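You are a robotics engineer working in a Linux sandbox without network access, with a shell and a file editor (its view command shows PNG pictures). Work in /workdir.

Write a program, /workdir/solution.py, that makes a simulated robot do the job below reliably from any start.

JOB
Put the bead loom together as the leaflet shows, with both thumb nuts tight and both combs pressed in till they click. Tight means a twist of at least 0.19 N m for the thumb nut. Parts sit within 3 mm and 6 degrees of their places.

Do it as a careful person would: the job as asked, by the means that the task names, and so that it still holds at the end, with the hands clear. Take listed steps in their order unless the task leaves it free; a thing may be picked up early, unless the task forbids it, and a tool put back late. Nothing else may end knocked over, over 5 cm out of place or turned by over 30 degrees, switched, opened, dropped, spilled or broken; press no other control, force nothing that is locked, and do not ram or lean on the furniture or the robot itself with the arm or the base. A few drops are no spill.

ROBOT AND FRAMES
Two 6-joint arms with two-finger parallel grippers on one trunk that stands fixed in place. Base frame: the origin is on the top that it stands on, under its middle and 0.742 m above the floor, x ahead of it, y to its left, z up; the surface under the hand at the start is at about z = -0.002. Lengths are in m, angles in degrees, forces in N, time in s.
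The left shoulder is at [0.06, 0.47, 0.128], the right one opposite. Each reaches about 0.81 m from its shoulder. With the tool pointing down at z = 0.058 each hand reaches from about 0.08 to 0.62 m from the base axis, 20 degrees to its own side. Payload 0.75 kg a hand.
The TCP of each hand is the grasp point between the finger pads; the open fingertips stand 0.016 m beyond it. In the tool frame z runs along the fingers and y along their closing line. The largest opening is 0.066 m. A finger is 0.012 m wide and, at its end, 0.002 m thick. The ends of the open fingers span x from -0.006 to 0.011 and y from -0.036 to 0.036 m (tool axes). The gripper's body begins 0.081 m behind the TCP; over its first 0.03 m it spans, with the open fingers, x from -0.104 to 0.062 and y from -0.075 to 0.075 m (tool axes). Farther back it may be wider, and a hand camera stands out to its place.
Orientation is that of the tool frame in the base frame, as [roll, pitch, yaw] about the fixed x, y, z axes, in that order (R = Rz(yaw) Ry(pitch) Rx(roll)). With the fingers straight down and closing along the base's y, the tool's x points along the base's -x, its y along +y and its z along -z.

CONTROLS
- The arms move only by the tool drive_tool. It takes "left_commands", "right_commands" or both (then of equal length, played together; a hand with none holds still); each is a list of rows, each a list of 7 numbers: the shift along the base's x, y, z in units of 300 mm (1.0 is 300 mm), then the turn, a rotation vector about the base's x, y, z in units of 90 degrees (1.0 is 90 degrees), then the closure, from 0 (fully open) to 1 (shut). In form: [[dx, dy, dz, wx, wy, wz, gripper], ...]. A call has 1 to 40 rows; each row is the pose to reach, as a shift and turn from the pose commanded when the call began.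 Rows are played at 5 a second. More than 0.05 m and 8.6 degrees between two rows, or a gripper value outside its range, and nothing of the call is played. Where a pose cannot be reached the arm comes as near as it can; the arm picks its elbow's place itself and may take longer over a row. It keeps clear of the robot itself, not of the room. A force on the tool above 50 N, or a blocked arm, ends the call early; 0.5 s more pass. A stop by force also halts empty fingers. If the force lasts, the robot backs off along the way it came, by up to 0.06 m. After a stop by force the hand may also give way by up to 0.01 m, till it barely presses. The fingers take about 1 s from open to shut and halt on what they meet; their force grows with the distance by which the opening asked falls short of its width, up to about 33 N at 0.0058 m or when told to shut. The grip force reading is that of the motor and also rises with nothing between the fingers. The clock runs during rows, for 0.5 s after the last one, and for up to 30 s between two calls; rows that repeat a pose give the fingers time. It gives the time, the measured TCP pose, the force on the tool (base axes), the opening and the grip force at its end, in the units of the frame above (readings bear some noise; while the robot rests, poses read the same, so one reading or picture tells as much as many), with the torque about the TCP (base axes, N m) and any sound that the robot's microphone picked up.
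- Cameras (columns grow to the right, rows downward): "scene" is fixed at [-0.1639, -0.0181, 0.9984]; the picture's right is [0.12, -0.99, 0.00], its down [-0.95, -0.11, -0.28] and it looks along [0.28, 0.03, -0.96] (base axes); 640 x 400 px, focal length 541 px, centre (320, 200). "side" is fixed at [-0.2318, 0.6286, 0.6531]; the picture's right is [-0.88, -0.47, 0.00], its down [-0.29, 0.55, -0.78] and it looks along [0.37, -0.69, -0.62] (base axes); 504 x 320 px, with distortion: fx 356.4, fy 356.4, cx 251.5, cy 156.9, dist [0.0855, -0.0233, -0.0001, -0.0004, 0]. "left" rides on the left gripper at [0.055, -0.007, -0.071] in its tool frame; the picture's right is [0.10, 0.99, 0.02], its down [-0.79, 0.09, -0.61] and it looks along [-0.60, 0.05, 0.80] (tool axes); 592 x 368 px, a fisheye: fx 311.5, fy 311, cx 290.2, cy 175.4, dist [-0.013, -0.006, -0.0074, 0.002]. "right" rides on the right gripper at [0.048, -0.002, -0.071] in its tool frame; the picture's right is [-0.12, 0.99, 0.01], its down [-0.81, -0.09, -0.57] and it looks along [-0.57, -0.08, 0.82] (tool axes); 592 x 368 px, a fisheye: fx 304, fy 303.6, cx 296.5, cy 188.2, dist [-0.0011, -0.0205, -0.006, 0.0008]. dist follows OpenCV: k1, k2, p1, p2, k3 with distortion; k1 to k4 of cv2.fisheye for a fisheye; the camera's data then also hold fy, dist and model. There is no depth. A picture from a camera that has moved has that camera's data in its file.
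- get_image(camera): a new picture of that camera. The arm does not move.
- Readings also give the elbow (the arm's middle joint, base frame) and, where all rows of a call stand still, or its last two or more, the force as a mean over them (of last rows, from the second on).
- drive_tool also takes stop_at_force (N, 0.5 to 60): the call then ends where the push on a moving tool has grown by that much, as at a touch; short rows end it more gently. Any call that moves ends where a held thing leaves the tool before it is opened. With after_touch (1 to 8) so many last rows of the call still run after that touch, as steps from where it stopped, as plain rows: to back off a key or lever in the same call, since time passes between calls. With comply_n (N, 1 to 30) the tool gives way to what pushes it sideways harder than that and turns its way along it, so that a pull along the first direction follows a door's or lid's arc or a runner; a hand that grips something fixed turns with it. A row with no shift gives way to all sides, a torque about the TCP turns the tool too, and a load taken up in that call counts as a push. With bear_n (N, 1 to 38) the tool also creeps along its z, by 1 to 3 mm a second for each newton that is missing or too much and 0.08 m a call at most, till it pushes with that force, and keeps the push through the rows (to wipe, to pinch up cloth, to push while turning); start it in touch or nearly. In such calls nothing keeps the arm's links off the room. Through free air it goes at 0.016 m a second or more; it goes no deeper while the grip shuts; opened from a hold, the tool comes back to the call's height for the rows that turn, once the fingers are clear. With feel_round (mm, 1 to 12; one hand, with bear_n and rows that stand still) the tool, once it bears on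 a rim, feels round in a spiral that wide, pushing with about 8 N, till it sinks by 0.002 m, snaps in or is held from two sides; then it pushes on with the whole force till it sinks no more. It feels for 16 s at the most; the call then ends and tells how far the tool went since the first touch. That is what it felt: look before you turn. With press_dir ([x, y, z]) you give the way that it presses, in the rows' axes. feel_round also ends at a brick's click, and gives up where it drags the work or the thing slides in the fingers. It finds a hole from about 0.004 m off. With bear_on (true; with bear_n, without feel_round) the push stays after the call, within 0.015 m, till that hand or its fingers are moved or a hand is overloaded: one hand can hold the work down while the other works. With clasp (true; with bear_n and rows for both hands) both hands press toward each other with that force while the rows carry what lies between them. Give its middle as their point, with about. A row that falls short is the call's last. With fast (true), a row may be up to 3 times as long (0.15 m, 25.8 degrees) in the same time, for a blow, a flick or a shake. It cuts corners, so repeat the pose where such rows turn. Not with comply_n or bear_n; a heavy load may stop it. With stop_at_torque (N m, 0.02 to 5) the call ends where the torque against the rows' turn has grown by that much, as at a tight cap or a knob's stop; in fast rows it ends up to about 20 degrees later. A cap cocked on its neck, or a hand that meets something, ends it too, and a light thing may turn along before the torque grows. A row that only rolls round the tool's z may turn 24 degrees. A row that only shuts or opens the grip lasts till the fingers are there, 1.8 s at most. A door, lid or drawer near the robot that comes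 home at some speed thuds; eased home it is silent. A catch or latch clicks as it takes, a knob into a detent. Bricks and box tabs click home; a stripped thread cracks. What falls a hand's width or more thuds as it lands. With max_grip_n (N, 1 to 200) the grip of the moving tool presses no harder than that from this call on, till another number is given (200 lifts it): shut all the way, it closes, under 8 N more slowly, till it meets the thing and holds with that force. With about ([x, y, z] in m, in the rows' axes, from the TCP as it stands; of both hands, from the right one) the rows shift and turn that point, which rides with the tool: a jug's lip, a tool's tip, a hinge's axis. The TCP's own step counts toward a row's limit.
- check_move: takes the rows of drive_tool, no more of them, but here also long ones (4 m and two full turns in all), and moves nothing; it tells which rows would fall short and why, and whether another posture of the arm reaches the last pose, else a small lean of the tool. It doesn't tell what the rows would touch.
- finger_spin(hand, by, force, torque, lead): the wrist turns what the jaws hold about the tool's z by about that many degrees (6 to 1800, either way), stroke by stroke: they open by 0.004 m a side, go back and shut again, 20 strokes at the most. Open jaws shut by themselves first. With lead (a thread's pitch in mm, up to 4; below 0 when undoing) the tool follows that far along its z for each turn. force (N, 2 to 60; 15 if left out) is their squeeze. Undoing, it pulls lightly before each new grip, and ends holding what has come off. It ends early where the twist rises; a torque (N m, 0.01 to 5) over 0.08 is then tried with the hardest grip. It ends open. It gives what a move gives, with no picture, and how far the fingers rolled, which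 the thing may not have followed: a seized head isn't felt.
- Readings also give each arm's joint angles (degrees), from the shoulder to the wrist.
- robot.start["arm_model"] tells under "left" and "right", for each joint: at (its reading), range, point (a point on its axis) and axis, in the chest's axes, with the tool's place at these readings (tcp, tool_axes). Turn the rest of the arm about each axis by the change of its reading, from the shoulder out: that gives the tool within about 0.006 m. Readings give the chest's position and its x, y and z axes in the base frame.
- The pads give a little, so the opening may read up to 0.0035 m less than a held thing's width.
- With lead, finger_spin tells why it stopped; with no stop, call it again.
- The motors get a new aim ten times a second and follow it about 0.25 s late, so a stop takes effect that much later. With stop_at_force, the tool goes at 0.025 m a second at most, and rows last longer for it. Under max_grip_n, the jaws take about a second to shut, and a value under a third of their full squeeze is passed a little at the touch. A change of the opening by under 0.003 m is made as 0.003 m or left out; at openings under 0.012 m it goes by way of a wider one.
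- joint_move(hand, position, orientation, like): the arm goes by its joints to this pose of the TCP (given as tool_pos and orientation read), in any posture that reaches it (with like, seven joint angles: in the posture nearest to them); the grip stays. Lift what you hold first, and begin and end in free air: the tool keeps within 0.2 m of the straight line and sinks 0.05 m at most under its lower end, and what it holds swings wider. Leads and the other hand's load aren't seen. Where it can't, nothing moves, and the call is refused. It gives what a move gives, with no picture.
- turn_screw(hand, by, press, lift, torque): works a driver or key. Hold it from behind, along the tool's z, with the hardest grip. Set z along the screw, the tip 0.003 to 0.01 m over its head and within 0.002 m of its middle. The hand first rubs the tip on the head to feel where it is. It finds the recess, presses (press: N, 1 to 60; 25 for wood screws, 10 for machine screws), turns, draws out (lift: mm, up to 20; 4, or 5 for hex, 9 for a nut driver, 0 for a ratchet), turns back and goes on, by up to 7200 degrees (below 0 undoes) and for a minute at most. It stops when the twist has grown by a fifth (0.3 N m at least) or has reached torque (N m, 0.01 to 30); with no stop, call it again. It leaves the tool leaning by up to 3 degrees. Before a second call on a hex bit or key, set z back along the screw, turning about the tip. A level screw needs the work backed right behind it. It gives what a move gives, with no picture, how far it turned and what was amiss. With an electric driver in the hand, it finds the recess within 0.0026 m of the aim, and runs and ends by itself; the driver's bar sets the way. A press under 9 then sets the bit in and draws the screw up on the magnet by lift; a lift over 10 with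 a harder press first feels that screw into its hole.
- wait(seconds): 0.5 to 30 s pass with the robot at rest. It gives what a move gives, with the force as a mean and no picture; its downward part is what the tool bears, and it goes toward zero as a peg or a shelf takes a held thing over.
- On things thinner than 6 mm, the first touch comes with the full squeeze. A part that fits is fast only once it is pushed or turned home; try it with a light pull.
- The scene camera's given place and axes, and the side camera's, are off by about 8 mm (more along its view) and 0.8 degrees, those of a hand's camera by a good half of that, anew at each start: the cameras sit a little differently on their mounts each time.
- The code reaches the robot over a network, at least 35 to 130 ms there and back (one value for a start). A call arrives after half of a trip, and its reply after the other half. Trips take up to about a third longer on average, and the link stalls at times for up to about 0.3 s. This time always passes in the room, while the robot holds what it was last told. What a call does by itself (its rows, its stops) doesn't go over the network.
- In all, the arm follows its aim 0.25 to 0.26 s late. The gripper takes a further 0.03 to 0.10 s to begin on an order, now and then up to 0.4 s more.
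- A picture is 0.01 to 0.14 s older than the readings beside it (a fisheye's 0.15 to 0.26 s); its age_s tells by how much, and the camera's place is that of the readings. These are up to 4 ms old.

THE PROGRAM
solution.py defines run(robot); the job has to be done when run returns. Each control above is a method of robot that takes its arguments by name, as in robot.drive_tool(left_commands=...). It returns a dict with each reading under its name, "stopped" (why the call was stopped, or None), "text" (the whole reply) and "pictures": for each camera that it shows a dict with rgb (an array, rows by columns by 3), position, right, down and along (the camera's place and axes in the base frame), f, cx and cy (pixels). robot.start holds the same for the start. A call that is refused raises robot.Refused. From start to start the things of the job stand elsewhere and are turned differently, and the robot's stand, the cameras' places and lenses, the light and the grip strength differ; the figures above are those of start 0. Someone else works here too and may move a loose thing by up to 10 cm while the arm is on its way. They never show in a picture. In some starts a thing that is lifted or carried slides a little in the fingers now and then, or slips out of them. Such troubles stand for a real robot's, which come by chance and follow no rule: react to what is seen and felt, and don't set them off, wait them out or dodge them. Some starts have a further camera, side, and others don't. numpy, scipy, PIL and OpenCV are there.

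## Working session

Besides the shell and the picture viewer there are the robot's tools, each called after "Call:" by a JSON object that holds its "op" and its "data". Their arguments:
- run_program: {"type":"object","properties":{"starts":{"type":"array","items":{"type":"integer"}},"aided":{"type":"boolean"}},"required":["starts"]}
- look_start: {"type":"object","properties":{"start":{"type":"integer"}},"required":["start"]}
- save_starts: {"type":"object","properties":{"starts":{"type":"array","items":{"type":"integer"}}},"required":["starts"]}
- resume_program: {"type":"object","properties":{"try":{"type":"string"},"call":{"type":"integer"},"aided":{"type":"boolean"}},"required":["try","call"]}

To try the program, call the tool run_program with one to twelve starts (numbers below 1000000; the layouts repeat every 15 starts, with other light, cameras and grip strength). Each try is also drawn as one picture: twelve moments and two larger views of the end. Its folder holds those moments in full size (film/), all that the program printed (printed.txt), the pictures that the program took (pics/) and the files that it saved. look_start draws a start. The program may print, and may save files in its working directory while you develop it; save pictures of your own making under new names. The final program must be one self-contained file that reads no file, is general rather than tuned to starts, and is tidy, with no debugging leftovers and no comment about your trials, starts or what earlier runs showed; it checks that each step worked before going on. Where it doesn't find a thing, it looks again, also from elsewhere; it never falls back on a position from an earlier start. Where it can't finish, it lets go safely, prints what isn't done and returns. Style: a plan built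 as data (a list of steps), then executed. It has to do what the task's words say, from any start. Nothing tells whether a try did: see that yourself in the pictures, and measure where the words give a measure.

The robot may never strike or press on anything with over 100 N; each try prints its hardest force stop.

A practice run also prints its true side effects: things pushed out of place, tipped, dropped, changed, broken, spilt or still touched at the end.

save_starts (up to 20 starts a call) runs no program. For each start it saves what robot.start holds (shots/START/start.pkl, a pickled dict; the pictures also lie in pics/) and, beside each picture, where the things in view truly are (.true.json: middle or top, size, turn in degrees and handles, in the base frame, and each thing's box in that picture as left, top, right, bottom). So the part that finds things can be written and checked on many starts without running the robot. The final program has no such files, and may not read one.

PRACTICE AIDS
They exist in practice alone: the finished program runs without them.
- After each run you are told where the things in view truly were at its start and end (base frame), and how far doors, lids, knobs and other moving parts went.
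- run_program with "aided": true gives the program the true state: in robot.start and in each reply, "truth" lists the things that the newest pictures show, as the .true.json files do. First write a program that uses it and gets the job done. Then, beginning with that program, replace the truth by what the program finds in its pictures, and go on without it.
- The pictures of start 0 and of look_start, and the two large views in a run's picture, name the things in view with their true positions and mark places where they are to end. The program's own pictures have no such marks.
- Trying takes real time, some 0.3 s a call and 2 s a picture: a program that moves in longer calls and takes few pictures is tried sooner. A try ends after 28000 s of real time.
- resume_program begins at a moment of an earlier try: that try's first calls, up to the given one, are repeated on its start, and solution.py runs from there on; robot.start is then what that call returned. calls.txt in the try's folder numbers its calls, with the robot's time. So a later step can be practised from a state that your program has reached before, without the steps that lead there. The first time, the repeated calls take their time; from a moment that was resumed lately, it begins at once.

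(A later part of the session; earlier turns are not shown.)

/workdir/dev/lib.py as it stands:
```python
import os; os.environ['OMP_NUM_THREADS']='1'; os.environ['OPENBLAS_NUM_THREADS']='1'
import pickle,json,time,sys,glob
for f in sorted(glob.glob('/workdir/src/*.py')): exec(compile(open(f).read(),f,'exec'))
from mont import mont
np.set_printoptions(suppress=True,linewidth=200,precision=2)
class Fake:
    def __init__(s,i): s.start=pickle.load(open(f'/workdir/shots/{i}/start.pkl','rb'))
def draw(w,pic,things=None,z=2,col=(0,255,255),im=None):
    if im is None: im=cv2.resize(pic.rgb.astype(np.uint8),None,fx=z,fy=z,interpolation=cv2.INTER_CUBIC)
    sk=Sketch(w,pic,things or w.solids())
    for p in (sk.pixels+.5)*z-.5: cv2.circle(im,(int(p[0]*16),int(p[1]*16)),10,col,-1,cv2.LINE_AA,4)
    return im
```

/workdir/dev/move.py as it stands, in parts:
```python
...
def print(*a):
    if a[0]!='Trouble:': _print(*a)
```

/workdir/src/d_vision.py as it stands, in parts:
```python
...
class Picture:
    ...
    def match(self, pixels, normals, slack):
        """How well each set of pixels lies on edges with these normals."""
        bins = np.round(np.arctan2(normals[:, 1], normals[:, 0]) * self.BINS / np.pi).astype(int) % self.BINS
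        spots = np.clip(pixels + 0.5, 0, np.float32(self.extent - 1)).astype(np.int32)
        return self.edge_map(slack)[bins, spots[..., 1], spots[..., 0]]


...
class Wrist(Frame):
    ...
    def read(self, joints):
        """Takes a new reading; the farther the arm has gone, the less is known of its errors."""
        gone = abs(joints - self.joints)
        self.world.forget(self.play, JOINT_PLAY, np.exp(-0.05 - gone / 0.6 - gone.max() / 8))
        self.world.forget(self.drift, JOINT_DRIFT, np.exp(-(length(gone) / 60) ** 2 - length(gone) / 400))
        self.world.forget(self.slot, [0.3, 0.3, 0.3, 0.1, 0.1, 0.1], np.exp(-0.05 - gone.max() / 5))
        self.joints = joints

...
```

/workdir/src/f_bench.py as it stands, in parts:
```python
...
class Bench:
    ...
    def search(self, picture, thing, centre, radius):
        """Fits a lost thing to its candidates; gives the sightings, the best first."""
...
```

```bash
cd /workdir/dev && cat ov.py | head -50; python3 ov.py 025_start62 "[70,71,72,73,74,75]"
```

```text
from lib import *
from PIL import Image
class Run:
    def __init__(s,run):
        s.dir=sorted(glob.glob(f'/workdir/runs/*{run}'))[-1]; s.start,s.S=pickle.load(open(s.dir+'/snap.pkl','rb'))
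        for c,p in s.start['pictures'].items(): p['rgb']=np.array(Image.open(f'{s.dir}/pics/000_{c}.png').convert('RGB'))
        s.files=sorted((f for f in glob.glob(s.dir+'/pics/*.png') if '/000_' not in f),key=lambda f:int(os.path.basename(f).split('_')[0]))
        s.job=j=Job(s); s.w=w=j.world
        t=[x for x in json.load(open(f"/workdir/shots/{int(s.dir.split('start')[-1])%15}/pics/000_scene.true.json"))['things'] if 'leaf' in x['name']][0]
        j.leaflet.put(j.table,flat(t['centre'][0]*1e3,t['centre'][1]*1e3,0,t['yaw']+90)@flat(-96.5),np.zeros(6))
        s.F={f.slot.start:f for f in w.things+list(w.cameras.values())+[j.table]+[a.wrist for a in j.arms.values()]}
        s.n={f.name:f for f in w.things}
    def pic(s,i): return Picture(s.S[i]['cam'],dict(s.S[i]['data'],rgb=np.array(Image.open(s.files[i]).convert('RGB'))))
    def load(s,st):
        w=s.w; n=len(st['mean']); w.mean=np.pad(st['mean'],(0,len(w.mean)-n))
        if st['cov'] is not None:
            L=np.zeros((len(w.mean),)*2); L[np.tril_indices(n)]=st['cov']; w.cov=L@L.T
        for k,(p,a,q) in st['frames'].items():
            f=s.F[k]; f.parent=s.F.get(p); f.anchor=a
            if q is not None: f.joints=q; f.solved=None
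    def after(s,i):
        while 'after' not in s.S[i]: i-=1
        s.load(s.S[i]['after'])
if __name__=='__main__':
    r=Run(sys.argv[1]); idx=list(eval(sys.argv[2])); ims=[]; mode=sys.argv[3] if len(sys.argv)>3 else ''
    for i in idx:
        p=r.pic(i)
        if 'after' in r.S[i] and 'r' not in mode:
            r.load(r.S[i]['fits'][0][1] if 'b' in mode else r.S[i]['after']); im=draw(r.w,p)
        else: im=cv2.resize(p.rgb.astype(np.uint8),None,fx=2,fy=2,interpolation=cv2.INTER_CUBIC)
        ims.append(im[60:500,300:880] if 'z' in mode else im)
    mont(ims,min(len(ims),3 if len(ims)!=4 else 2),'/tmp/m.jpg',1 if 'z' in mode else .55,labels=idx)
103Traceback (most recent call last):
  File "/workdir/dev/ov.py", line 1, in <module>
    from lib import *
  File "/workdir/dev/lib.py", line 4, in <module>
    from mont import mont
ImportError: cannot import name 'mont' from 'mont' (/workdir/dev/mont.py)
```

View /tmp/m.jpg

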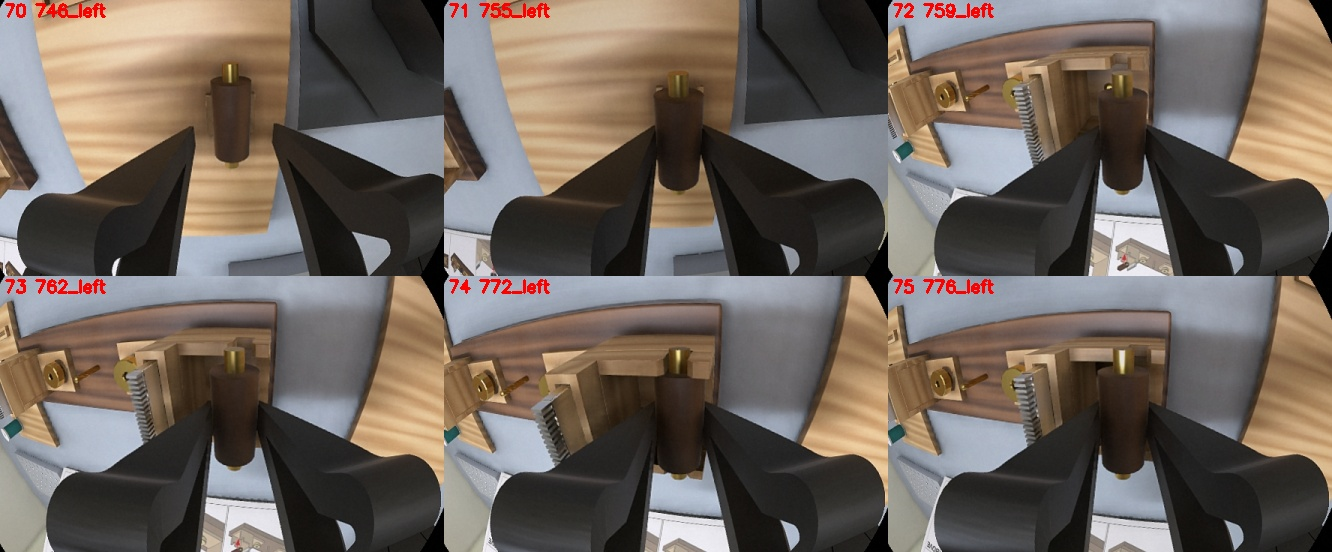

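```bash
cd /workdir/dev && mv mont.py pm.py && cat > mont.py <<'EOF'
import cv2,numpy as np
def mont(ims,cols,path,scale=1,labels=None):
    ims=[cv2.resize(np.asarray(i).astype(np.uint8),None,fx=scale,fy=scale,interpolation=cv2.INTER_AREA) for i in ims]
    h,w=max(i.shape[0] for i in ims),max(i.shape[1] for i in ims); out=np.zeros((h*-(-len(ims)//cols),w*cols,3),np.uint8)
    for k,i in enumerate(ims):
        if labels is not None: cv2.putText(i,str(labels[k]),(4,18),0,0.6,(255,0,0),2)
        out[k//cols*h:k//cols*h+i.shape[0],k%cols*w:k%cols*w+i.shape[1]]=i
    cv2.imwrite(path,out[...,::-1])
EOF
python3 ov.py 025_start62 "[72,73,74,75]" z; sed -n 1,140p ../src/c_models.py | grep -n -A22 "def end_shape\|def roller_shape" | head -70
```

```text
40:def end_shape():
41-    shape = Shape()
42-    front, back, cheek, notch = -0.8, 14.3, 45.4, 31.3
43-    shape.box((-56, 56), (-21.9, 21.9), (0, FOOT_TOP), edges=False)
44-    shape.box((front, back), (-28, 28), (0, POST_TOP), edges=False)
45-    shape.frame((front, back), (-28, 28), POST_TOP)
46-    shape.frame((SLOT - 3.05, SLOT + 3), (-24.05, 24.05), POST_TOP)
47-    shape.frame((-56, front), (-21.9, 21.9), FOOT_TOP)
48-    shape.ring((STUD - END_MIDDLE, 0, FOOT_TOP), 3.25)
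49-    shape.ring((DOWEL - END_MIDDLE, 0, FOOT_TOP), 3.5)
50-    shape.path((front, -21.9, 0), (-56, -21.9, 0), (-56, 21.9, 0), (front, 21.9, 0))
51-    shape.path((back, -22, FOOT_TOP), (56, -22, FOOT_TOP), (56, 22, FOOT_TOP), (back, 22, FOOT_TOP))
52-    shape.path((56, -28, 0), (56, 28, 0))
53-    for sign in (-1, 1):
54-        inner, outer = 22.1 * sign, 28 * sign
55-        for xs, top in (((back, 39.3), cheek), ((39.3, 48.1), notch), ((48.1, 56), cheek)):
56-            shape.box(xs, (inner, outer), (0, top), edges=False)
57-        for y in (inner, outer):
58-            shape.path((back, y, cheek), (39.3, y, cheek), (39.3, y, notch), (48.1, y, notch),
59-                       (48.1, y, cheek), (56, y, cheek), (56, y, FOOT_TOP))
60-        for x in (39.3, 48.1, 56):
61-            shape.path((x, inner, cheek), (x, outer, cheek))
62-        shape.path((front, outer, POST_TOP), (front, outer, 0), (56, outer, 0))
--
90:def roller_shape():
91-    shape = Shape()
92-    shape.rod((0, -21.2, 0), (0, 21.2, 0), 9.85)
93-    for sign in (-1, 1):
94-        shape.rod((0, 21.2 * sign, 0), (0, 30 * sign, 0), 3.85, rims=(False, True))
95-    return shape
96-
97-
98-def spool_shape():
99-    shape = Shape(warm=False)
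100-    shape.rod((0, 0, 3), (0, 0, 36.9), 12.7)
101-    for face, inner in ((0, 3), (39.9, 36.9)):
102-        shape.rod((0, 0, face), (0, 0, inner), 14)
103-        shape.ring((0, 0, face), 2.85)
104-    return shape
105-
106-
107-def finger_shape(sign):
108-    """One finger in the tool's axes, its gripping face at y = 0."""
109-    shape, mirror = Shape(), np.array([1, sign, 1])
110-    tip = [(0.2, 0, FINGERTIP), (10.2, 0, FINGERTIP), (10.2, 1.35, FINGERTIP), (0.2, 1.35, FINGERTIP)]
111-    shape.path(*mirror * [(-12.3, 3.44, -18.6), *tip[:3], (15.8, 12, -10.6)])
112-    shape.solid(mirror * (tip + list(itertools.product((-25, 25), (7, 29.3), [-54]))))
```

View /tmp/m.jpg

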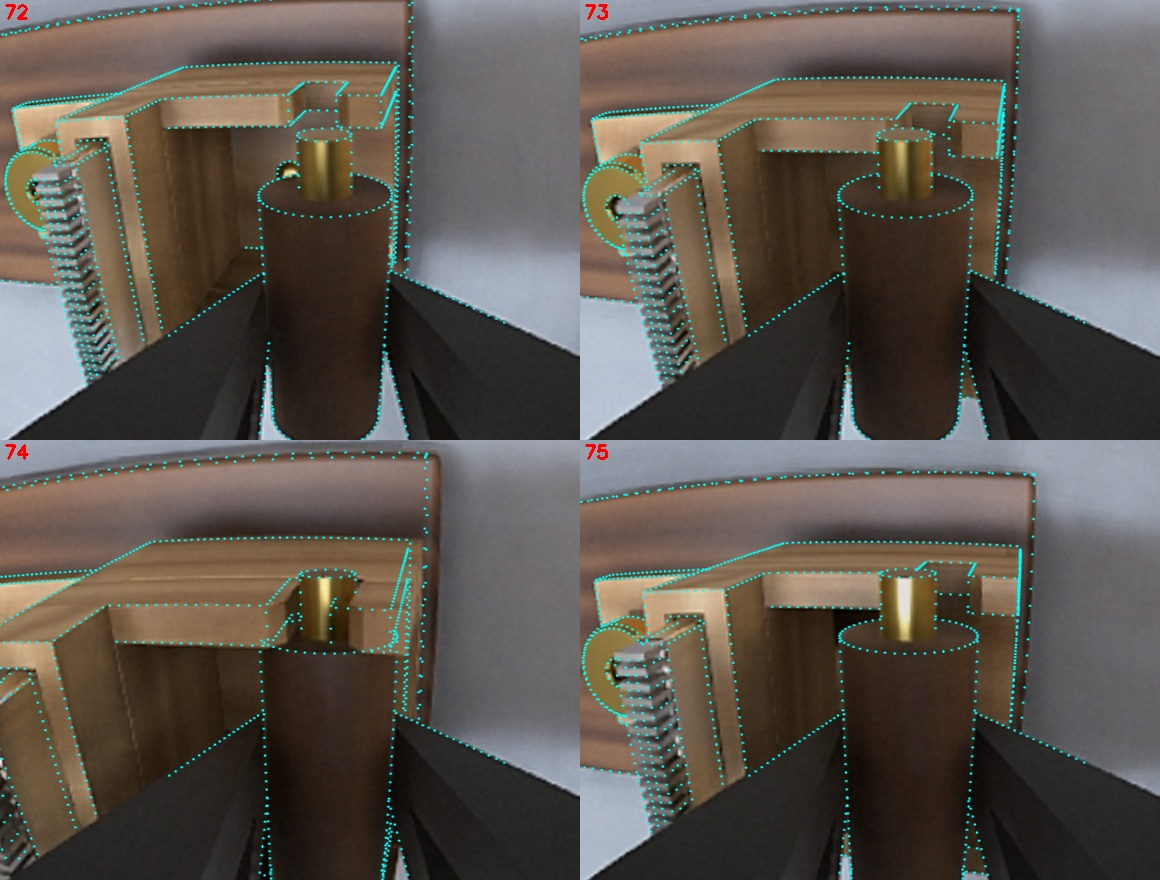

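```bash
cd /workdir && python3 dev/br.py 025_start62 "image left pic 73" "image left pic 76" v | cut -c1-210; grep -n "TRUE ('loom base" runs/025_start62/trace.txt | tail -8; grep -n "the left tool went" runs/025_start62/trace.txt | sed 's/.*STOP//; s/.*went/went/' | cut -c1-100; cat > dev/fe.py <<'EOF'
import re,glob,sys,numpy as np
R={}
for d in sorted(sum([glob.glob(f'/workdir/runs/{p}_*') for p in sys.argv[1:]],[])):
    try: T=open(d+'/trace.txt').read()
    except: continue
    for blk in T.split('# STEP ')[1:]:
        a,side,part=blk.split('\n')[0].split()
        if a!='fit': continue
        m=re.search(r'# trimmed \[(.*?)\].*?# touch \[(.*?)\]',blk,re.S)
        if m: R.setdefault(part,[]).append((d[-11:-8]+'/'+d[-2:]+side[0],np.array(m.group(2).split(),float)[:3].round(1),blk.count('# hover'),blk.count('# felt')))
for k,v in R.items():
    print(k,len(v),'first-touch heights:',' '.join(f"{x[1][2]:.0f}" for x in sorted(v,key=lambda x:x[1][2])))
print(*[f"{x[0]}{x[1].tolist()}h{x[2]}f{x[3]}" for x in R['roller'] if x[3]],sep='\n')
EOF
python3 dev/fe.py 015 021 022 025
```

```text
P73 | look base 0.7 1 | look left roller 0.8 1 | hover [1.1 -0.6 22.8 -0.1 0.3 -0.1] | 
706:2 (150.5,115.2,91.6) F(-0,-2,-1) M0.02 w18.6  | trimmed [0.2 0.2 22.6 0.1 0.7 0.3] | 
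707:3 (150.8,113.3,90.4) F(1,-1,5) M-0.06 w18.6  | sink 1.2 [0.3 -1.8] | 
708:4 (150.6,114.8,86.9) F(-2,5,5) M0.05 w18.6  | sink 4.7 [0.0 -0.1] | 
709:4 (150.6,114.7,85.6) F(-2,3,8) M-0.09 w18.6  | sink 6.0 [-0.0 -0.2] | 
710:4 (150.3,114.3,83.0) F(0,4,17) M-0.11 w18.6  | sink 8.5 [-0.5 -0.9] | 
711:5 (150.5,113.8,81.5) F(-1,3,18) M-0.13 w18.6  | sink 10.0 [-0.4 -1.4] | 
712:6 (150.8,113.6,80.3) F(-4,6,18) M-0.14 w18.6  | sink 11.1 [-0.1 -1.7] | touch [-0.1 -1.7 11.4 -0.7 -0.2 -0.2] | 
713:5 bear_n=4 feel_round=3 press_dir=[0, 0, -1] (147.8,121.0,68.6) F(-0,-0,3) M-0.04 w18.6 STOP5 it sank and bears again, or is held from two sides [sync] ['the left tool went since | felt [-3.4 5.6 -0.1 -0.5 
714:3 (147.8,120.9,68.4) F(-1,-0,15) M-0.13 w18.6  | sink 0.2 [-0.0 -0.2] | down [-3.4 5.5 -0.3 -0.8 -0.8 0.1] | P74 | look base 0.6 3 | look left roller 0.6 3 | seen [-1.2 2.9 6.7 -0.4 -6.2 0.0] | 
716:7 (147.8,119.8,92.3) F(1,1,-7) M0.08 w18.6  | 
717:4 (148.8,117.1,85.0) F(-4,9,-1) M0.03 w18.6  | P75 | look base 0.7 2 | look left roller 0.7 1 | hover [0.2 -3.0 20.3 -0.3 -0.1 0.1] | 
719:2 (148.3,120.6,84.4) F(0,0,-2) M0.07 w18.6  | 
720:2 (149.0,120.0,84.2) F(1,-1,-0) M-0.09 w18.6  | trimmed [-0.0 0.1 19.6 0.6 0.1 -0.1] | 
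721:3 (149.4,119.6,83.0) F(-1,5,5) M-0.07 w18.6  | sink 1.1 [0.3 -0.3] | 
722:4 (148.7,119.6,80.2) F(-2,5,6) M-0.06 w18.6  | sink 3.9 [-0.5 -0.2] | 
723:4 (148.9,119.0,77.9) F(1,1,17) M-0.21 w18.6  | sink 6.1 [-0.5 -1.0] | 
724:5 (149.0,118.7,76.9) F(-1,3,17) M-0.19 w18.2  | sink 7.0 [-0.4 -1.4] | touch [-0.4 -1.4 12.5 -0.4 -0.1 -0.2] | 
725:5 bear_n=4 feel_round=3 press_dir=[0, 0, -1] (147.1,122.1,72.3) F(-1,-0,-0) M-0.05 w18.6 STOP5 it sank and bears again, or is held from two sides [sync] ['the left tool went since | felt [-2.4 2.0 8.0 -0.1 
726:3 (147.4,122.0,71.6) F(1,1,10) M-0.15 w18.6  | sink 0.7 [0.3 -0.1] | down [-2.1 1.9 7.3 -0.3 -0.8 -0.8] | 
727:5 bear_n=4 feel_round=3 press_dir=[0, 0, -1] (147.4,129.0,69.9) F(5,-6,10) M-0.21 w18.6 ['the left tool went since the first touch: [0.0, 0.007, -0.0015]'] | felt [-2.2 8.8 5.7 -0.3 -0.7 0.1] | 
728:3 (147.6,128.9,69.6) F(4,-6,14) M-0.29 w17.9  | sink 0.3 [0.2 -0.2] | down [-2.1 8.7 5.4 -1.0 -1.1 -0.3]
1613:      TRUE ('loom base', (0.15, -0.023, 0.025), -89.0, 0)
1867:      TRUE ('loom base', (0.149, -0.016, 0.025), -88.0, 0)
1923:      TRUE ('loom base', (0.15, -0.013, 0.025), -88.0, 0)
1938:      TRUE ('loom base', (0.151, -0.006, 0.025), -87.0, 0)
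1961:      TRUE ('loom base', (0.15, -0.002, 0.026), -86.0, 1)
1971:      TRUE ('loom base', (0.149, -0.002, 0.025), -86.0, 0)
2016:      TRUE ('loom base', (0.147, 0.0, 0.025), -86.0, 0)
2069:      TRUE ('loom base', (0.149, 0.001, 0.025), -87.0, 0)
went since the first touch: [-0.0022, 0.0011, -0.0183]']
went since the first touch: [0.0011, 0.0009, -0.005]']
went since the first touch: [-0.0033, 0.0073, -0.0116]']
went since the first touch: [-0.0019, 0.0032, -0.0046]']
went since the first touch: [0.0, 0.007, -0.0015]']
went since the first touch: [-0.004, 0.0062, -0.0048]']
went since the first touch: [0.0042, 0.0049, -0.0057]']
end 60 first-touch heights: -0 -0 -0 -0 -0 0 -0 -0 0 0 0 0 0 0 0 0 0 0 0 0 0 0 0 0 0 0 0 1 1 1 1 1 1 2 7 7 10 11 11 13 13 15 15 16 17 18 18 18 18 18 18 19 19 19 19 20 20 21 21 21
nut 60 first-touch heights: 4 5 5 5 5 6 6 6 6 6 6 6 6 6 6 6 6 6 7 7 7 7 7 7 7 7 7 7 7 7 7 7 7 7 7 7 7 7 8 8 8 8 8 8 8 8 8 10 10 11 11 11 11 11 11 11 11 11 12 12
comb 60 first-touch heights: -2 -1 -1 -1 -1 -1 -1 -1 -1 -1 -1 -1 -1 -1 -1 -1 -1 -1 -1 -1 -0 -0 -0 -0 -0 -0 -0 0 -0 0 0 4 4 4 4 4 4 4 4 4 4 4 4 4 4 5 5 5 5 5 5 5 5 5 5 5 6 7 7 8
roller 61 first-touch heights: -0 -0 -0 -0 -0 -0 -0 -0 0 0 0 0 0 0 0 0 0 0 0 0 0 0 0 0 0 0 0 1 1 1 1 1 2 2 5 5 8 9 10 10 11 11 11 11 11 11 11 11 12 12 13 13 14 14 16 16 16 17 17 18 20
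spool 30 first-touch heights: -1 -0 -0 -0 -0 -0 -0 -0 -0 -0 -0 -0 0 -0 -0 0 0 0 0 0 1 15 26 27 28 28 29 29 31 31
015/28r[0.0, 1.3, 11.2]h1f1
015/29r[-0.1, 0.9, 14.4]h1f1
015/29l[0.9, -0.4, 10.4]h1f1
015/31r[0.4, 2.4, 10.8]h2f1
015/32l[0.1, -1.7, 11.3]h1f1
015/33l[1.5, -0.5, 18.5]h1f1
015/34r[0.4, 0.3, 19.6]h1f2
015/35l[0.6, -1.2, 11.3]h1f1
015/36l[0.4, -2.2, 12.5]h1f1
015/37l[0.6, -0.7, 8.4]h2f3
015/38l[1.0, -0.4, 5.4]h1f1
021/43r[-0.2, 2.2, 12.7]h1f1
021/49l[0.7, -2.4, 15.7]h3f4
021/50l[-0.2, -1.6, 13.1]h2f2
022/10r[1.0, 0.4, 17.2]h3f4
022/10l[-0.7, -2.0, 11.2]h1f1
/02/t3l[0.0, -0.4, 14.5]h2f2
025/54r[0.6, 0.8, 5.0]h1f1
025/58r[0.5, 1.4, 12.0]h1f1
025/59r[0.0, -0.1, 17.4]h2f2
025/62r[1.3, 2.6, 9.9]h1f1
025/62l[-0.1, -1.7, 11.4]h4f5
025/64r[-0.5, 2.1, 15.7]h1f1
025/66r[-0.8, -0.5, 11.1]h2f1
025/67l[0.9, -0.3, 8.9]h2f2
025/69r[0.4, 2.8, 15.6]h3f4
025/69l[0.5, -1.4, 11.4]h1f1
```

```bash
cd /workdir && cat > dev/bias.py <<'EOF'
import re,glob,sys,numpy as np
R={}
NAME=dict(end='loom end',nut='thumb nut',comb='warp comb',roller='roller',spool='thread spool')
for d in sorted(sum([glob.glob(f'/workdir/runs/{p}_*') for p in sys.argv[1:]],[])):
    try: L=open(d+'/trace.txt').read().split('\n')
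    except: continue
    cur={}; step=None; first=False; ev=[]; size=1
    for l in L:
        m=re.match(r"\s*TRUE \('(.*?)', \((.*?)\), (.*?), (.*?)\)",l)
        if m:
            p=np.array(m.group(2).split(','),float)*1e3; by=cur.get(('loom base',0),[[0,0]])[0][1]
            cur[m.group(1),0 if m.group(1) in('loom base','thread spool') else int(np.sign(p[1]-by))]=(p,float(m.group(3)))
        m=re.match(r'\s*# STEP (\w+) (\w+) (\w+)',l)
        if m: step=m.groups(); first=True
        m=re.search(r' s=(\S+) ',l)
        if m: size=float(m.group(1))
        m=re.match(r'\s*# trimmed \[(.*?)\]',l)
        if m and first and step[2] in('roller','comb'):
            s=1 if step[1]=='left' else -1
            if (NAME[step[2]],s) in cur and ('loom end',s) in cur and ('loom end',-s) in cur:
                a,b=cur['loom end',s][0],cur['loom end',-s][0]; u=(a-b)[:2]/np.linalg.norm((a-b)[:2]); v=np.array([u[1],-u[0]])*s
                seat=a[:2]+u*size*(43.7 if step[2]=='roller' else 6.7); e=cur[NAME[step[2]],s][0][:2]-seat; est=np.array(m.group(1).split(),float)[:2]
                ev=[d[-11:-8]+'/'+d[-2:]+step[1][0],e@v,e@u,est@v,est@u]
        m=re.match(r'\s*# touch \[(.*?)\]',l)
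        if m and first:
            first=False
            if ev: R.setdefault(step[2],[]).append(ev+[float(m.group(1).split()[2])]); ev=[]
for k,v in R.items():
    A=np.array([x[1:] for x in v]); print(k,len(v),'true ax,out',A[:,:2].mean(0).round(2),A[:,:2].std(0).round(2),'true-est',(A[:,:2]-A[:,2:4]).mean(0).round(2),(A[:,:2]-A[:,2:4]).std(0).round(2))
    for nm,sel in(('in',A[:,4]<3),('stuck',A[:,4]>=3)): print(' ',nm,' '.join(f"({a:.1f},{b:.1f})" for a,b in A[sel,:2]))
EOF
python3 dev/bias.py 016 018 019 020 021 022 025; ls runs | cut -c1-3 | uniq -c | tr '\n' ' '
```

```text
comb 56 true ax,out [ 0.04 -0.49] [1.03 0.86] true-est [ 0.09 -0.47] [1.   0.78]
  in (0.3,0.1) (0.1,-0.8) (-0.2,0.8) (0.5,-0.3) (0.3,-1.5) (1.6,-0.9) (0.0,0.4) (-0.3,-0.5) (0.2,-2.0) (-0.6,-0.2) (0.3,-0.1) (-0.2,-0.0) (0.2,-3.0) (0.1,-0.4) (1.7,0.9) (0.4,0.7) (-0.2,-1.1) (0.1,-1.0) (0.8,1.1) (0.6,-1.0) (0.6,-0.1) (0.9,-0.8) (0.7,-1.3) (-0.3,-0.8)
  stuck (0.0,-0.1) (-0.2,0.6) (2.1,-0.3) (-1.2,-0.4) (-1.5,0.1) (0.4,-0.4) (0.8,0.5) (1.0,-1.6) (0.2,-0.3) (-0.2,-0.3) (0.7,1.1) (0.6,-0.2) (-0.1,-1.0) (-4.7,-0.6) (-0.4,0.2) (0.5,-0.8) (-1.3,-0.2) (0.3,-1.2) (0.7,-0.7) (-0.7,-0.7) (0.2,-1.0) (-0.6,-0.3) (1.6,-0.1) (-0.1,-0.6) (0.1,-0.6) (1.3,-3.2) (-0.5,-1.1) (-0.1,1.0) (-0.7,-1.3) (-0.5,-1.5) (-0.2,-0.3) (-2.9,-0.8)
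roller 58 true ax,out [0.45 0.38] [0.88 0.92] true-est [0.44 0.44] [0.82 0.93]
  in (-0.2,-0.4) (1.4,-0.8) (0.0,0.5) (0.8,1.4) (0.6,0.4) (0.5,-0.3) (-0.9,-1.6) (0.5,1.1) (0.2,-0.1) (1.6,-0.2) (-0.9,1.0) (-0.1,2.3) (1.1,0.9) (-0.1,0.6) (0.4,-0.0) (0.5,1.4) (1.5,-2.1) (-1.8,1.0) (0.9,1.5) (-1.0,-0.3) (-0.1,-1.3) (-0.0,2.6) (0.7,0.7) (-0.1,-0.2) (0.4,0.3) (2.4,2.5) (2.3,-0.6) (0.4,0.8) (1.2,0.2) (0.7,-0.4)
  stuck (1.0,0.6) (-0.5,0.5) (-0.2,1.4) (0.8,0.1) (0.3,1.2) (3.6,0.9) (0.9,0.6) (0.8,-0.8) (-0.7,0.2) (0.5,-1.3) (0.4,-0.5) (0.8,0.5) (0.6,0.2) (0.4,0.9) (0.1,0.6) (1.3,0.1) (-0.1,0.6) (1.4,1.3) (-0.6,1.4) (-0.1,0.4) (0.8,-0.1) (-0.5,0.7) (0.5,0.7) (1.1,0.8) (1.1,0.2) (0.1,-0.8) (-0.7,0.7) (0.5,0.5)
      1 002       2 003       1 004       1 005       1 006       1 007       1 008       2 009       2 010       4 011       4 012      10 013       6 014      12 015      10 016       8 017       6 018       1 019       4 020       4 021       2 022       4 023      11 024      12 025 
```

```bash
cd /workdir && python3 dev/br.py 025_start67 "." "FOUND" fB | cut -c1-2600; sed -n '/^class Wrist/,/^class [A-V]/p' src/d_vision.py | head -50; sed -n '/^class World/,$p' src/d_vision.py
```

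```text
fit 0.70 chi 9 s=0.995 Rboard:0.75/179 Rend:0.77/127 Rnut:0.73/31 Rcomb:0.61/40 Rroller:0.84/26 Rspool:0.67/43 (0.6s) | fit 0.72 chi 2 s=0.997 Lboard:0.79/177 Lend:0.73/127 Lnut:0.71/31 Lcomb:0.61/40 Lroller:0.82/26 (1.1s) | fit 0.42 chi 4 s=0.994 base:0.46/165 (0.8s) | fit 0.84 chi 3 s=0.984 leaflet:0.97/85 (0.6s) | fit 0.87 chi 2 s=0.984 finger:0.99/51 finger:0.96/51 (0.3s) | fit 0.87 chi 3 s=0.984 finger:0.96/61 finger:0.95/61 (0.4s) | P0 | fit 0.68 chi 12 s=0.983 base:0.22/72 Rboard:0.86/192 Rend:0.82/287 Rcomb:0.55/89 Rroller:0.79/61 Rspool:0.65/90 (0.4s) | look right board 0.8 1 | P1 | fit 0.63 chi 16 s=0.982 base:0.16/104 Rboard:0.80/5 Lboard:0.95/92 Lend:0.78/322 (0.3s) | look left board 0.8 1 | 
STEP fit right end | c | chose 25.4 94.2 0.0 0.0 | P2 | fit 0.58 chi 16 s=0.982 base:0.15/196 Rboard:0.90/193 Rend:0.74/448 Rnut:0.61/20 Rcomb:0.63/108 Rroller:0.88/3 Rspool:0.64/81 (0.6s) | look right end 0.7 1 | P3 | fit 0.67 chi 3 s=0.982 base:0.07/97 Rboard:0.90/178 Rend:0.75/441 Rcomb:0.60/117 Rspool:0.69/89 (0.2s) | look right end 0.8 1 | P4 | fit 0.67 chi 2 s=0.982 base:0.08/49 Rboard:0.88/175 Rcomb:0.65/117 Rroller:0.88/10 Rspool:0.69/91 (0.3s) | look 0.7 1 | fit 0.73 chi 0 s=0.982 Rend:0.75/483 (0.4s) | look right end 0.7 1 | in hand [0.2 0.1 -0.4 -0.1 -0.0 0.1] | c | chose 0.2 -11.7 0.0 0.0 | c | chose 0.2 -11.7 0.0 0.0 | P5 | fit 0.35 chi 6 s=0.982 base:0.22/149 Rboard:0.51/97 Rroller:0.52/17 Rspool:0.65/30 (0.7s) | fit 0.37 chi 11 s=0.982 base:0.29/145 Rboard:0.49/94 Rroller:0.58/17 Rspool:0.64/30 (0.5s) | fit 0.40 chi 4 s=0.982 base:0.30/150 Rboard:0.53/98 Rroller:0.57/17 Rspool:0.66/30 (0.7s) | look base 0.2 3 | fit 0.77 chi 0 s=0.982 Rend:0.79/484 (0.2s) | look right end 0.8 1 | 
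TROUBLE the base is not where it was | 
STEP fit right end | P6 | fit 0.63 chi 3 s=0.982 Rboard:0.71/86 Rroller:0.82/16 Rspool:0.60/52 (0.2s) | fit 0.78 chi 6 s=0.982 base:0.86/144 (0.2s) | fit 0.24 chi 6 s=0.982 base:0.26/120 (0.3s) | fit 0.67 chi 16 s=0.982 base:0.78/127 (0.3s) | fit 0.19 chi 4 s=0.982 base:0.20/172 (0.3s) | fit 0.18 chi 1 s=0.982 base:0.18/216 (0.2s) | fit 0.17 chi 4 s=0.982 base:0.19/238 (0.4s) | fit 0.13 chi 1 s=0.982 base:0.13/187 (0.7s) | fit 0.65 chi 24 s=0.982 base:0.79/130 (0.5s) | fit 0.15 chi 3 s=0.982 base:0.16/189 (0.5s) | fit 0.44 chi 3 s=0.982 base:0.48/132 (0.2s) | fit 0.12 chi 0 s=0.982 base:0.12/200 (0.2s) | fit 0.20 chi 1 s=0.982 base:0.20/147 (0.2s) | likely 0.4 [161.4 26.4 20.4] | P7 | fit 0.58 chi 2 s=0.982 Rboard:0.67/164 Rnut:0.57/34 Rcomb:0.40/60 Rroller:0.72/30 Rspool:0.59/50 (0.3s) | fit 0.72 chi 14 s=0.982 base:0.79/238 (0.2s) | fit 0.71 chi 15 s=0.982 base:0.79/238 (0.2s) | fit 0.72 chi 14 s=0.982 base:0.79/238 (0.2s) | fit 0.71 chi 15 s=0.982 base:0.79/238 (0.3s) | fit 0.69 chi 24 s=0.982 base:0.79/238 (0.4s) | fit 0.69 chi 24 s=0.982 base:0.79/238 (1.0s) | fit 0.65 chi 50 s=0.982 base:0.79/238 (1.2s) | fit 0.66 chi 43 s=0.982 base:0.79/238 (0.8s) | fit 0.66 chi 42 s=0.982 base:0.79/238 (0.5s) | fit 0.20 chi 1 s=0.982 base:0.20/274 (0.4s) | fit 0.66 chi 46 s=0.982 base:0.79/238 (0.3s) | fit 0.18 chi 1 s=0.982 base:0.18/335 (0.3s) | fit 0.19 chi 2 s=0.982 base:0.20/236 (0.3s) | fit 0.19 chi 3 s=0.982 base:0.20/237 (0.3s) | fit 0.17 chi 7 s=0.982 base:0.19/270 (0.4s) | fit 0.20 chi 5 s=0.982 base:0.22/160 (0.3s) | close [(0.6, 0), (0.6, 0), (0.6, 0)] | P8 | fit 0.64 chi 1 s=0.982 Rboard:0.69/104 Rroller:0.78/27 Rspool:0.60/51 (0.2s) | fit 0.69 chi 17 s=0.982 base:0.78/162 (0.4s) | fit 0.69 chi 17 s=0.982 base:0.79/162 (0.5s)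 | fit 0.69 chi 17 s=0.982 base:0.79/162 (0.6s) | fit 0.69 chi 16 s=0.982 base:0.79/162 (0.7s) | fit 0.21 chi 3 s=0.982 base:0.22/158 (0.7s) | fit 0.69 chi 17 s=0.982 base:0.79/162 (0.3s) | fit 0.52 chi 20 s=0.982 base:0.62/161 (0.3s) | fit 0.69 chi 26 s=0.982 base:0.82/161 (0.3s) | fit 0.67 chi 28 s=0.982 base:0.81/159 (0.3s) | fit 0.22 chi 1 s=0.982 base:0.23/132 (0.2s) | fit 0.53 chi 31 s=0.982 base:0.65/162 (0.3s) | fit 0.21 chi 2 s=0.982 base:0.22/152 (0.3s) | fit 0.24 chi 1 s=0.982 base:0.25/134 (0.2s) | fit 0.65 chi 33 s=0.982 base:0.79/162 (0.3s) | fit 0.24 chi 3 s=0.982 base:0.25/134 (0.2s) | fit 0.21 chi 2 s=0.982 base:0.21/161 (0.3s) | close [(0.5, 0), (0.5, 0), (0.5, 0)]
class Wrist(Frame):
    """The true place of a tool: its reading, moved by the joints' unknown errors."""

    def __init__(self, world, chain):
        super().__init__(world)
        self.chain = chain
        self.offsets = world.allot([1.5, 1.5, 1.5, 2.5, 2.5, 2.5])
        self.drift = world.allot(JOINT_DRIFT)
        self.play = world.allot(JOINT_PLAY)
        self.joints, self.solved, self.twists = chain.zero, None, None

    def read(self, joints):
        """Takes a new reading; the farther the arm has gone, the less is known of its errors."""
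        gone = abs(joints - self.joints)
        self.world.forget(self.play, JOINT_PLAY, np.exp(-0.05 - gone / 0.6 - gone.max() / 8))
        self.world.forget(self.drift, JOINT_DRIFT, np.exp(-(length(gone) / 60) ** 2 - length(gone) / 400))
        self.world.forget(self.slot, [0.3, 0.3, 0.3, 0.1, 0.1, 0.1], np.exp(-0.05 - gone.max() / 5))
        self.joints = joints

    @property
    def errors(self):
        return sum(self.world.mean[slot] for slot in (self.offsets, self.drift, self.play))

    def locate(self):
        joints = self.joints + self.errors
        if not np.array_equal(joints, self.solved):
            self.solved, (self.anchor, self.twists) = joints, self.chain.forward(joints)
        T, twists = super().locate()
        for slot in (self.offsets, self.drift, self.play):
            twists[:, slot] = self.twists
        return T, twists

    def joints_for(self, T, near, *how):
        """The joint readings at which the tool truly has this pose."""
        return self.chain.solve(nudged(T, -self.world.mean[self.slot]), near + self.errors, *how) - self.errors


class Sketch:
class World(Belief):
    """The filter of all places and errors. Its first unknown is the parts' size."""

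    def __init__(self):
        super().__init__()
        self.allot([0.06])
        self.cameras, self.things = {}, []
        self.random = np.random.default_rng(0)

    @property
    def size(self):
        return 1 + self.mean[0]

    def solids(self):
        return [thing for thing in self.things if thing.parent and thing.known]

    def guesses(self, picture, things, root, count):
        """Likely corrections, in units of the spread, from a search that goes from coarse to fine."""
        sketch = Sketch(self, picture, things)
        if len(sketch.pixels) < 8:
            return []
        _, sizes, ways = np.linalg.svd(sketch.rates(sketch.normals) @ root, full_matrices=False)
        sizes = sizes / np.sqrt(len(sketch.pixels))
        if sizes[0] < 1.2:
            return []
        ways, sizes = ways[sizes > 0.3][:9], sizes[sizes > 0.3][:9]
        total = np.cumsum(sketch.weights)
        some = np.searchsorted(total, np.linspace(0, total[-1], 160, endpoint=False))
        basis = np.stack([sketch.rates(axis)[some] @ root @ ways.T for axis in np.eye(2)], axis=1)
        basis, pixels = np.float32(basis.reshape(-1, len(sizes)).T), np.float32(sketch.pixels[some])
        slacks = [6, 3, 1.5, 0.7]
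        while len(slacks) > 1 and np.prod(1 + 2 * sizes / slacks[1]) < 5000:
            slacks.pop(0)
        tries = int(np.clip(8 * np.prod(1 + 2 * sizes / slacks[0]), 500, 30000))
        crowd = 1.2 * self.random.standard_normal((tries, len(sizes)))

        def merit(trials, slack):
            moved = pixels + (np.float32(trials) @ basis).reshape(len(trials), -1, 2)
            return picture.match(moved, sketch.normals[some], slack).mean(1) - 0.003 * (trials ** 2).sum(1)

        crowd = crowd[np.argsort(-merit(crowd, slacks[0]))[:60]]
        for slack in np.repeat(slacks, 3):
            noise = self.random.standard_normal((len(crowd), 24, len(sizes))) * np.minimum(0.5 * slack / sizes, 0.5)
            noise[:, 0] = 0
            trials = crowd[:, None] + noise
            merits = merit(trials.reshape(-1, len(sizes)), slack).reshape(len(crowd), -1)
            order = np.argsort(-merits.max(1))[:max(20, int(0.85 * len(crowd)))]
            crowd = trials[order, merits.argmax(1)[order]]
        best = []
        for guess in crowd:
            if all(length((guess - other) * sizes) > 2 for other in best):
                best.append(guess)
        return [guess @ ways for guess in best[:count]]

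    def settle(self, picture, things, prior, root, guess):
        """Pulls the model's edges onto the picture's, starting from a guess."""
        information = np.eye(len(guess))
        for widths in ((2.0, 1.6, 1.3), (1.1, 0.9, 0.8), (0.7, 0.7)):
            self.mean, origin = prior + root @ guess, guess
            sketch = Sketch(self, picture, things)
            if len(sketch.pixels) < 8:
                return -np.inf, 0 * guess, np.eye(len(guess)), np.zeros((2, len(things)))
            rates = sketch.rates(sketch.normals) @ root
            offsets, strengths = picture.crossings(sketch.pixels, sketch.normals, round(2.5 * widths[0]) + 1)
            for width in widths:
                odds = strengths * np.exp(-0.5 * ((offsets - (rates @ (guess - origin))[:, None]) / width) ** 2)
                goals = (odds * offsets).sum(1) / (odds.sum(1) + 1e-9)
                trust = sketch.weights * odds.sum(1) / (odds.sum(1) + 0.25)
                weights = trust / (0.5 * width ** 2 + 0.03 * np.bincount(sketch.edges, trust)[sketch.edges])
                information = np.eye(len(guess)) + rates.T @ (rates * weights[:, None])
                guess = np.linalg.solve(information, rates.T @ (weights * (goals + rates @ origin)))
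        met = np.bincount(sketch.owners, sketch.weights * odds.max(1), len(things))
        shown = np.bincount(sketch.owners, sketch.weights, len(things))
        merit = (met.sum() + 3) / (shown.sum() + 15) - 0.003 * min(guess @ guess, 20 + 0.3 * guess @ guess)
        self.last = sketch, goals, trust, weights  #DEV
        return merit, guess, information, np.array([met / (shown + 1e-9), shown])

    def fit(self, picture, things, least=0.4, enough=0.6, count=3):
        """Corrects the filter by these things' edges, if enough are met; notes each one's share met."""
        prior, root = self.mean.copy(), np.linalg.cholesky(self.cov + 1e-10 * np.eye(len(self.cov)))
        results, guess = [self.settle(picture, things, prior, root, 0 * prior)], 0 * prior
        for spread in (1, 0.5, 0.3):
            self.mean = prior + root @ guess
            starts = [guess + spread * start for start in self.guesses(picture, things, spread * root, count)]
            results += [self.settle(picture, things, prior, root, start) for start in starts]
            merit, guess, information, (shares, shown) = max(results, key=lambda result: result[0])
            if merit > enough:
                break
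        self.mean = prior
        if merit > least:
            self.mean = prior + root @ guess
            self.cov = root @ np.linalg.solve(information, root.T)
        for thing, share, amount in zip(things, shares, shown):
            thing.share, thing.shown = share / thing.shape.clarity * (merit > least), amount
        self.report = merit, shares, shown, guess @ guess  #DEV
        return merit

    def save(self):
        return self.mean.copy(), self.cov.copy(), [(t.parent, t.anchor, t.share, t.shown) for t in self.things]

    def restore(self, saved):
        self.mean, self.cov = saved[0].copy(), saved[1].copy()
        for thing, state in zip(self.things, saved[2]):
            thing.parent, thing.anchor, thing.share, thing.shown = state
```

```bash
cd /workdir && cat dev/move.py; sed -n '60,200p' src/f_bench.py
```

```text
# ---- development: the base is not where it is believed to be
_rng=np.random.default_rng(); _M=set()
def _wrap(name,p):
    f=getattr(Job,name)
    def g(j,arm,part):
        if (name,part.name) not in _M and _rng.random()<(0.7 if part.name=='right end' else p):
            a=_rng.uniform(0,6.3); d=_rng.uniform(25,90); s=np.array([d*np.cos(a),0.5*d*np.sin(a),0,0,0,_rng.uniform(-15,15)])
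            s[0]=np.clip(s[0],95-j.base.pose[0,3],235-j.base.pose[0,3])
            j.base.anchor=nudged(j.base.anchor,s); j.log('TROUBLE MOVED',s.round()[[0,1,5]])
        _M.add((name,part.name)); return f(j,arm,part)
    setattr(Job,name,g)
_wrap('insert',.15); _wrap('tighten',.35); _wrap('click',.35)
_print=print
def print(*a):
    if a[0]!='Trouble:': _print(*a)

    def picture(self, camera):
        return Picture(camera, self.robot.get_image(camera=camera)["pictures"][camera])

    def family(self, root):
        """A thing and all that rests on it."""
        children = [thing for thing in self.world.things if thing.parent is root and not thing.lost]
        return [root] + [thing for child in children for thing in self.family(child)]

    def room(self, points, ignore=()):
        """How far each point is from the table and the things on it."""
        gaps = [thing.shape.distance(apply(inv(thing.pose), points) / thing.scale) * thing.scale
                for thing in [self.leaflet] + self.family(self.table)[1:] if thing not in ignore]
        return np.min(gaps + [points[:, 2] - self.table.pose[2, 3]], axis=0)

    def relief(self):
        """A plan of the heights of the table and the things on it."""
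        heights = np.full(GRID.shape[:2], self.table.pose[2, 3], np.float32)
        solids = [apply(thing.pose, corners * thing.scale)
                  for thing in self.family(self.table)[1:] for corners in thing.shape.corners]
        for corners in sorted(solids, key=lambda corners: corners[:, 2].max()):
            cv2.fillConvexPoly(heights, cv2.convexHull(cells(corners)[:, ::-1].copy()), corners[:, 2].max())
        return heights

    def rub_out(self, picture):
        """Takes the known things' edges out of a picture."""
        things, back = self.world.solids(), inv(self.world.cameras[picture.camera].pose)
        known = Sketch(self.world, picture, things)
        hulls = [picture.project(apply(back @ thing.pose, corners * thing.scale))
                 for thing in things if thing.shape.radius < 50 for corners in thing.shape.corners]
        picture.erase(known.pixels, known.normals, hulls)

    def patches(self, picture, centre, radius, step):
        """Patches of spots near centre that a hand sees and can reach, between the trunk and the leaflet."""
        back, span = inv(self.world.cameras[picture.camera].pose), np.arange(7 * step, radius + 7 * step, 14 * step)
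        for shift in itertools.product(np.r_[-span, span], repeat=2):
            spots = np.c_[centre[:2] + shift + step * (np.argwhere(np.ones((14, 14))) - 6.5), np.zeros(196)]
            near = (length((spots - centre)[:, :2]) < radius) & (abs(spots[:, 1] * SIDES[picture.camera] - 130) < 260)
            free = (spots[:, 0] > -40) & (apply(inv(self.leaflet.pose), spots)[:, 0] < -5)
            spots = spots[near & free & picture.shows(picture.project(apply(back, spots)))]
            if len(spots):
                yield spots

    def odd_colours(self, picture, shape, blur):
        """For each pixel, how far its colour speaks against a shape. Glare and the table are not warm."""
        colours = cv2.GaussianBlur(picture.rgb, (0, 0), blur)
        tint = np.log(colours + 12) @ np.float32([1, 0, -1])
        table = np.c_[GRID[45:150:4, 50:350:4].reshape(-1, 2), np.zeros(27 * 75)]
        table = picture.project(apply(inv(self.world.cameras[picture.camera].pose), table))
        grey = float(np.percentile(picture.sample(tint, table[None, picture.shows(table)]), 30))
        odd = abs(np.clip((tint - grey - 0.2) / 0.15, 0, 1) - shape.warm)
        return 0.3 * odd * np.clip((235 - colours[..., 1]) / 30, 1 - shape.warm, 1)

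    def candidates(self, picture, thing, centre, radius):
        """For each rest, the poses near centre in which a lost thing's edges meet the picture's best."""
        camera, shape = self.world.cameras[picture.camera].pose, thing.shape
        eye, back = camera[:3, 3], inv(camera)
        pixel = length(eye - [*centre[:2], 20]) / picture.focal[0]
        slack = float(np.clip(round(shape.radius / pixel / 20), 1.5, 6))
        step = 1.6 * slack * pixel
        odd, patches = self.odd_colours(picture, shape, 2 / pixel), list(self.patches(picture, centre, radius, step))
        relief, corners = self.relief(), np.vstack(shape.corners)
        for rest in thing.rests:
            lying, found, best = shape.lying(rest.tipped(rest.angle)), [], []
            for spots, yaw in itertools.product(patches, np.arange(0, rest.period, 1.4 * step / shape.radius / RAD)):
                T = flat(yaw=yaw - 0.5 * rest.period + yaw_of(thing.pose)) @ lying
                feet = np.vstack([apply(T, corners) * thing.scale * [0.82, 0.82, 1], np.zeros(3)])
                under = cells(spots[:, None] + feet)
                spots[:, 2] = (relief[under[..., 0], under[..., 1]] - feet[:, 2]).max(1)
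                seen_from = apply(inv(T), (eye - spots.mean(0)) / thing.scale)
                points, steps, _ = shape.outline(seen_from)
                weights = np.cumsum(length(np.cross(steps, unit(seen_from - points))))
                some = np.searchsorted(weights, np.linspace(0, weights[-1], 130, endpoint=False))
                some = some[~shape.hides(seen_from, points[some], -0.15)]
                arms, tips = (apply(T, p[some]) * thing.scale for p in (points, points + 0.1 * steps))
                near, far = (picture.project(apply(back, spots.mean(0) + p)) for p in (arms, tips))
                normals = unit((far - near)[:, ::-1] * [1, -1])
                rarity = (normals @ inv(normals.T @ normals + 2 * np.eye(2)) * normals).sum(1)
                pixels = picture.project(apply(back, (spots[:, None] + arms).reshape(-1, 3))).reshape(len(spots), -1, 2)
                doubts = picture.sample(odd, 0.5 * (pixels + pixels.mean(1, keepdims=True))[:, ::4]).mean(1)
                scores = picture.match(pixels, normals, slack) @ rarity / rarity.sum() - doubts
                T[:3, 3] = T[:3, 3] * thing.scale + spots[scores.argmax()]
                found.append((scores.max(), T, doubts[scores.argmax()]))
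            for _, T, doubt in sorted(found, key=lambda entry: -entry[0])[:100]:
                apart = [length(step_between(T, other) * np.repeat([1, 0.3], 3)) > 2 + radius / 8 for other in best]
                if all(apart) and len(best) < 16 / len(thing.rests):
                    best.append(T)
                    yield rest, T, doubt

    def search(self, picture, thing, centre, radius):
        """Fits a lost thing to its candidates; gives the sightings, the best first."""
        world, before, results = self.world, self.world.save(), []
        back, tumbles = inv(world.cameras[picture.camera].pose), thing is not self.base
        for rest, T, doubt in list(self.candidates(picture, thing, centre, radius)):
            thing.put(self.table, self.table.view(T), np.zeros(6))
            thing.loosen([2, 2, 3, 4, 4, 4] if tumbles else [6, 6, 0, 0, 0, 3], thing.shape.middle)
            thing.lost = False
            merit = world.fit(picture, self.family(thing), least=0.2, enough=0.7)
            sketch = Sketch(world, picture, self.family(thing))
            thing.lost = True
            if merit > 0.2:
                points = apply(thing.pose, thing.points)
                unseen = ~picture.shows(picture.project(apply(back, points)))
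                unlikely = (self.room(points) < -5) + 0.5 * tumbles * unseen
                share, met = sketch.support(picture)
                girth = 2 * np.pi * min(thing.shape.radius, 80) * picture.focal[0] / length(apply(back, thing.middle))
                merit = (merit + share) / 2 + 0.3 * np.log(0.7 * met / girth) - doubt - 0.5 * unlikely.mean()
                results.append(Sighting(merit, rest, thing.pose, thing.middle))
                self.parts_of = getattr(self, "parts_of", {}); self.parts_of[results[-1][0]] = (world.report[0], share, met / girth, doubt, unlikely.mean() / 2)  #DEV
            world.restore(before)
        return sorted(results, key=lambda result: -result.merit)

    def wood_map(self, picture):
        """A plan of the table: 1 where the picture shows wood, -1 where table, 0 where neither."""
        points = np.c_[GRID.reshape(-1, 2), np.full(GRID[..., 0].size, self.table.pose[2, 3] + 14)]
        pixels = picture.project(apply(inv(self.world.cameras[picture.camera].pose), points))
        shown = picture.shows(pixels).reshape(GRID.shape[:2])
        colour = np.log(picture.sample(cv2.GaussianBlur(picture.rgb, (0, 0), 1), pixels.reshape(GRID.shape)) + 12)
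        light, warmth = colour.mean(2), colour[..., 0] - colour[..., 2]
        middle = shown & (abs(GRID[..., 0] - 150) < 170) & (abs(GRID[..., 1]) < 350)
        bare = middle & (light > np.percentile(light[middle], 60))
        bare &= warmth <= np.median(warmth[bare])
        wood = np.clip((warmth - np.median(warmth[bare]) - 0.25) / 0.1, -1, 1)
        return np.float32(wood * shown * ((wood > 0) | (light > np.median(light[bare]) - 0.45)))

    @staticmethod
    def slab_on(plan, half, yaws, region):
        """The best place and turn of a wooden slab with these half sides, and how well it fits."""
        span = np.arange(-70, 71) * CELL
        xs, ys = np.meshgrid(span, span, indexing="ij")
        best = (-np.inf, None)
        for yaw in yaws:
            c, s = np.cos(yaw * RAD), np.sin(yaw * RAD)
            out = np.maximum(abs(c * xs + s * ys) - half[0], abs(c * ys - s * xs) - half[1])
            kernel = np.clip(-out / CELL, -1, 1) * np.where(out < -15, 0.5, out < 12)
            scores = np.where(region, cv2.filter2D(plan, -1, kernel / abs(kernel).sum(), borderType=0), -1)
            cell = np.unravel_index(scores.argmax(), scores.shape)
            if scores[cell] > best[0]:
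                best = (scores[cell], flat(*GRID[cell], 0, yaw))
        return best
```

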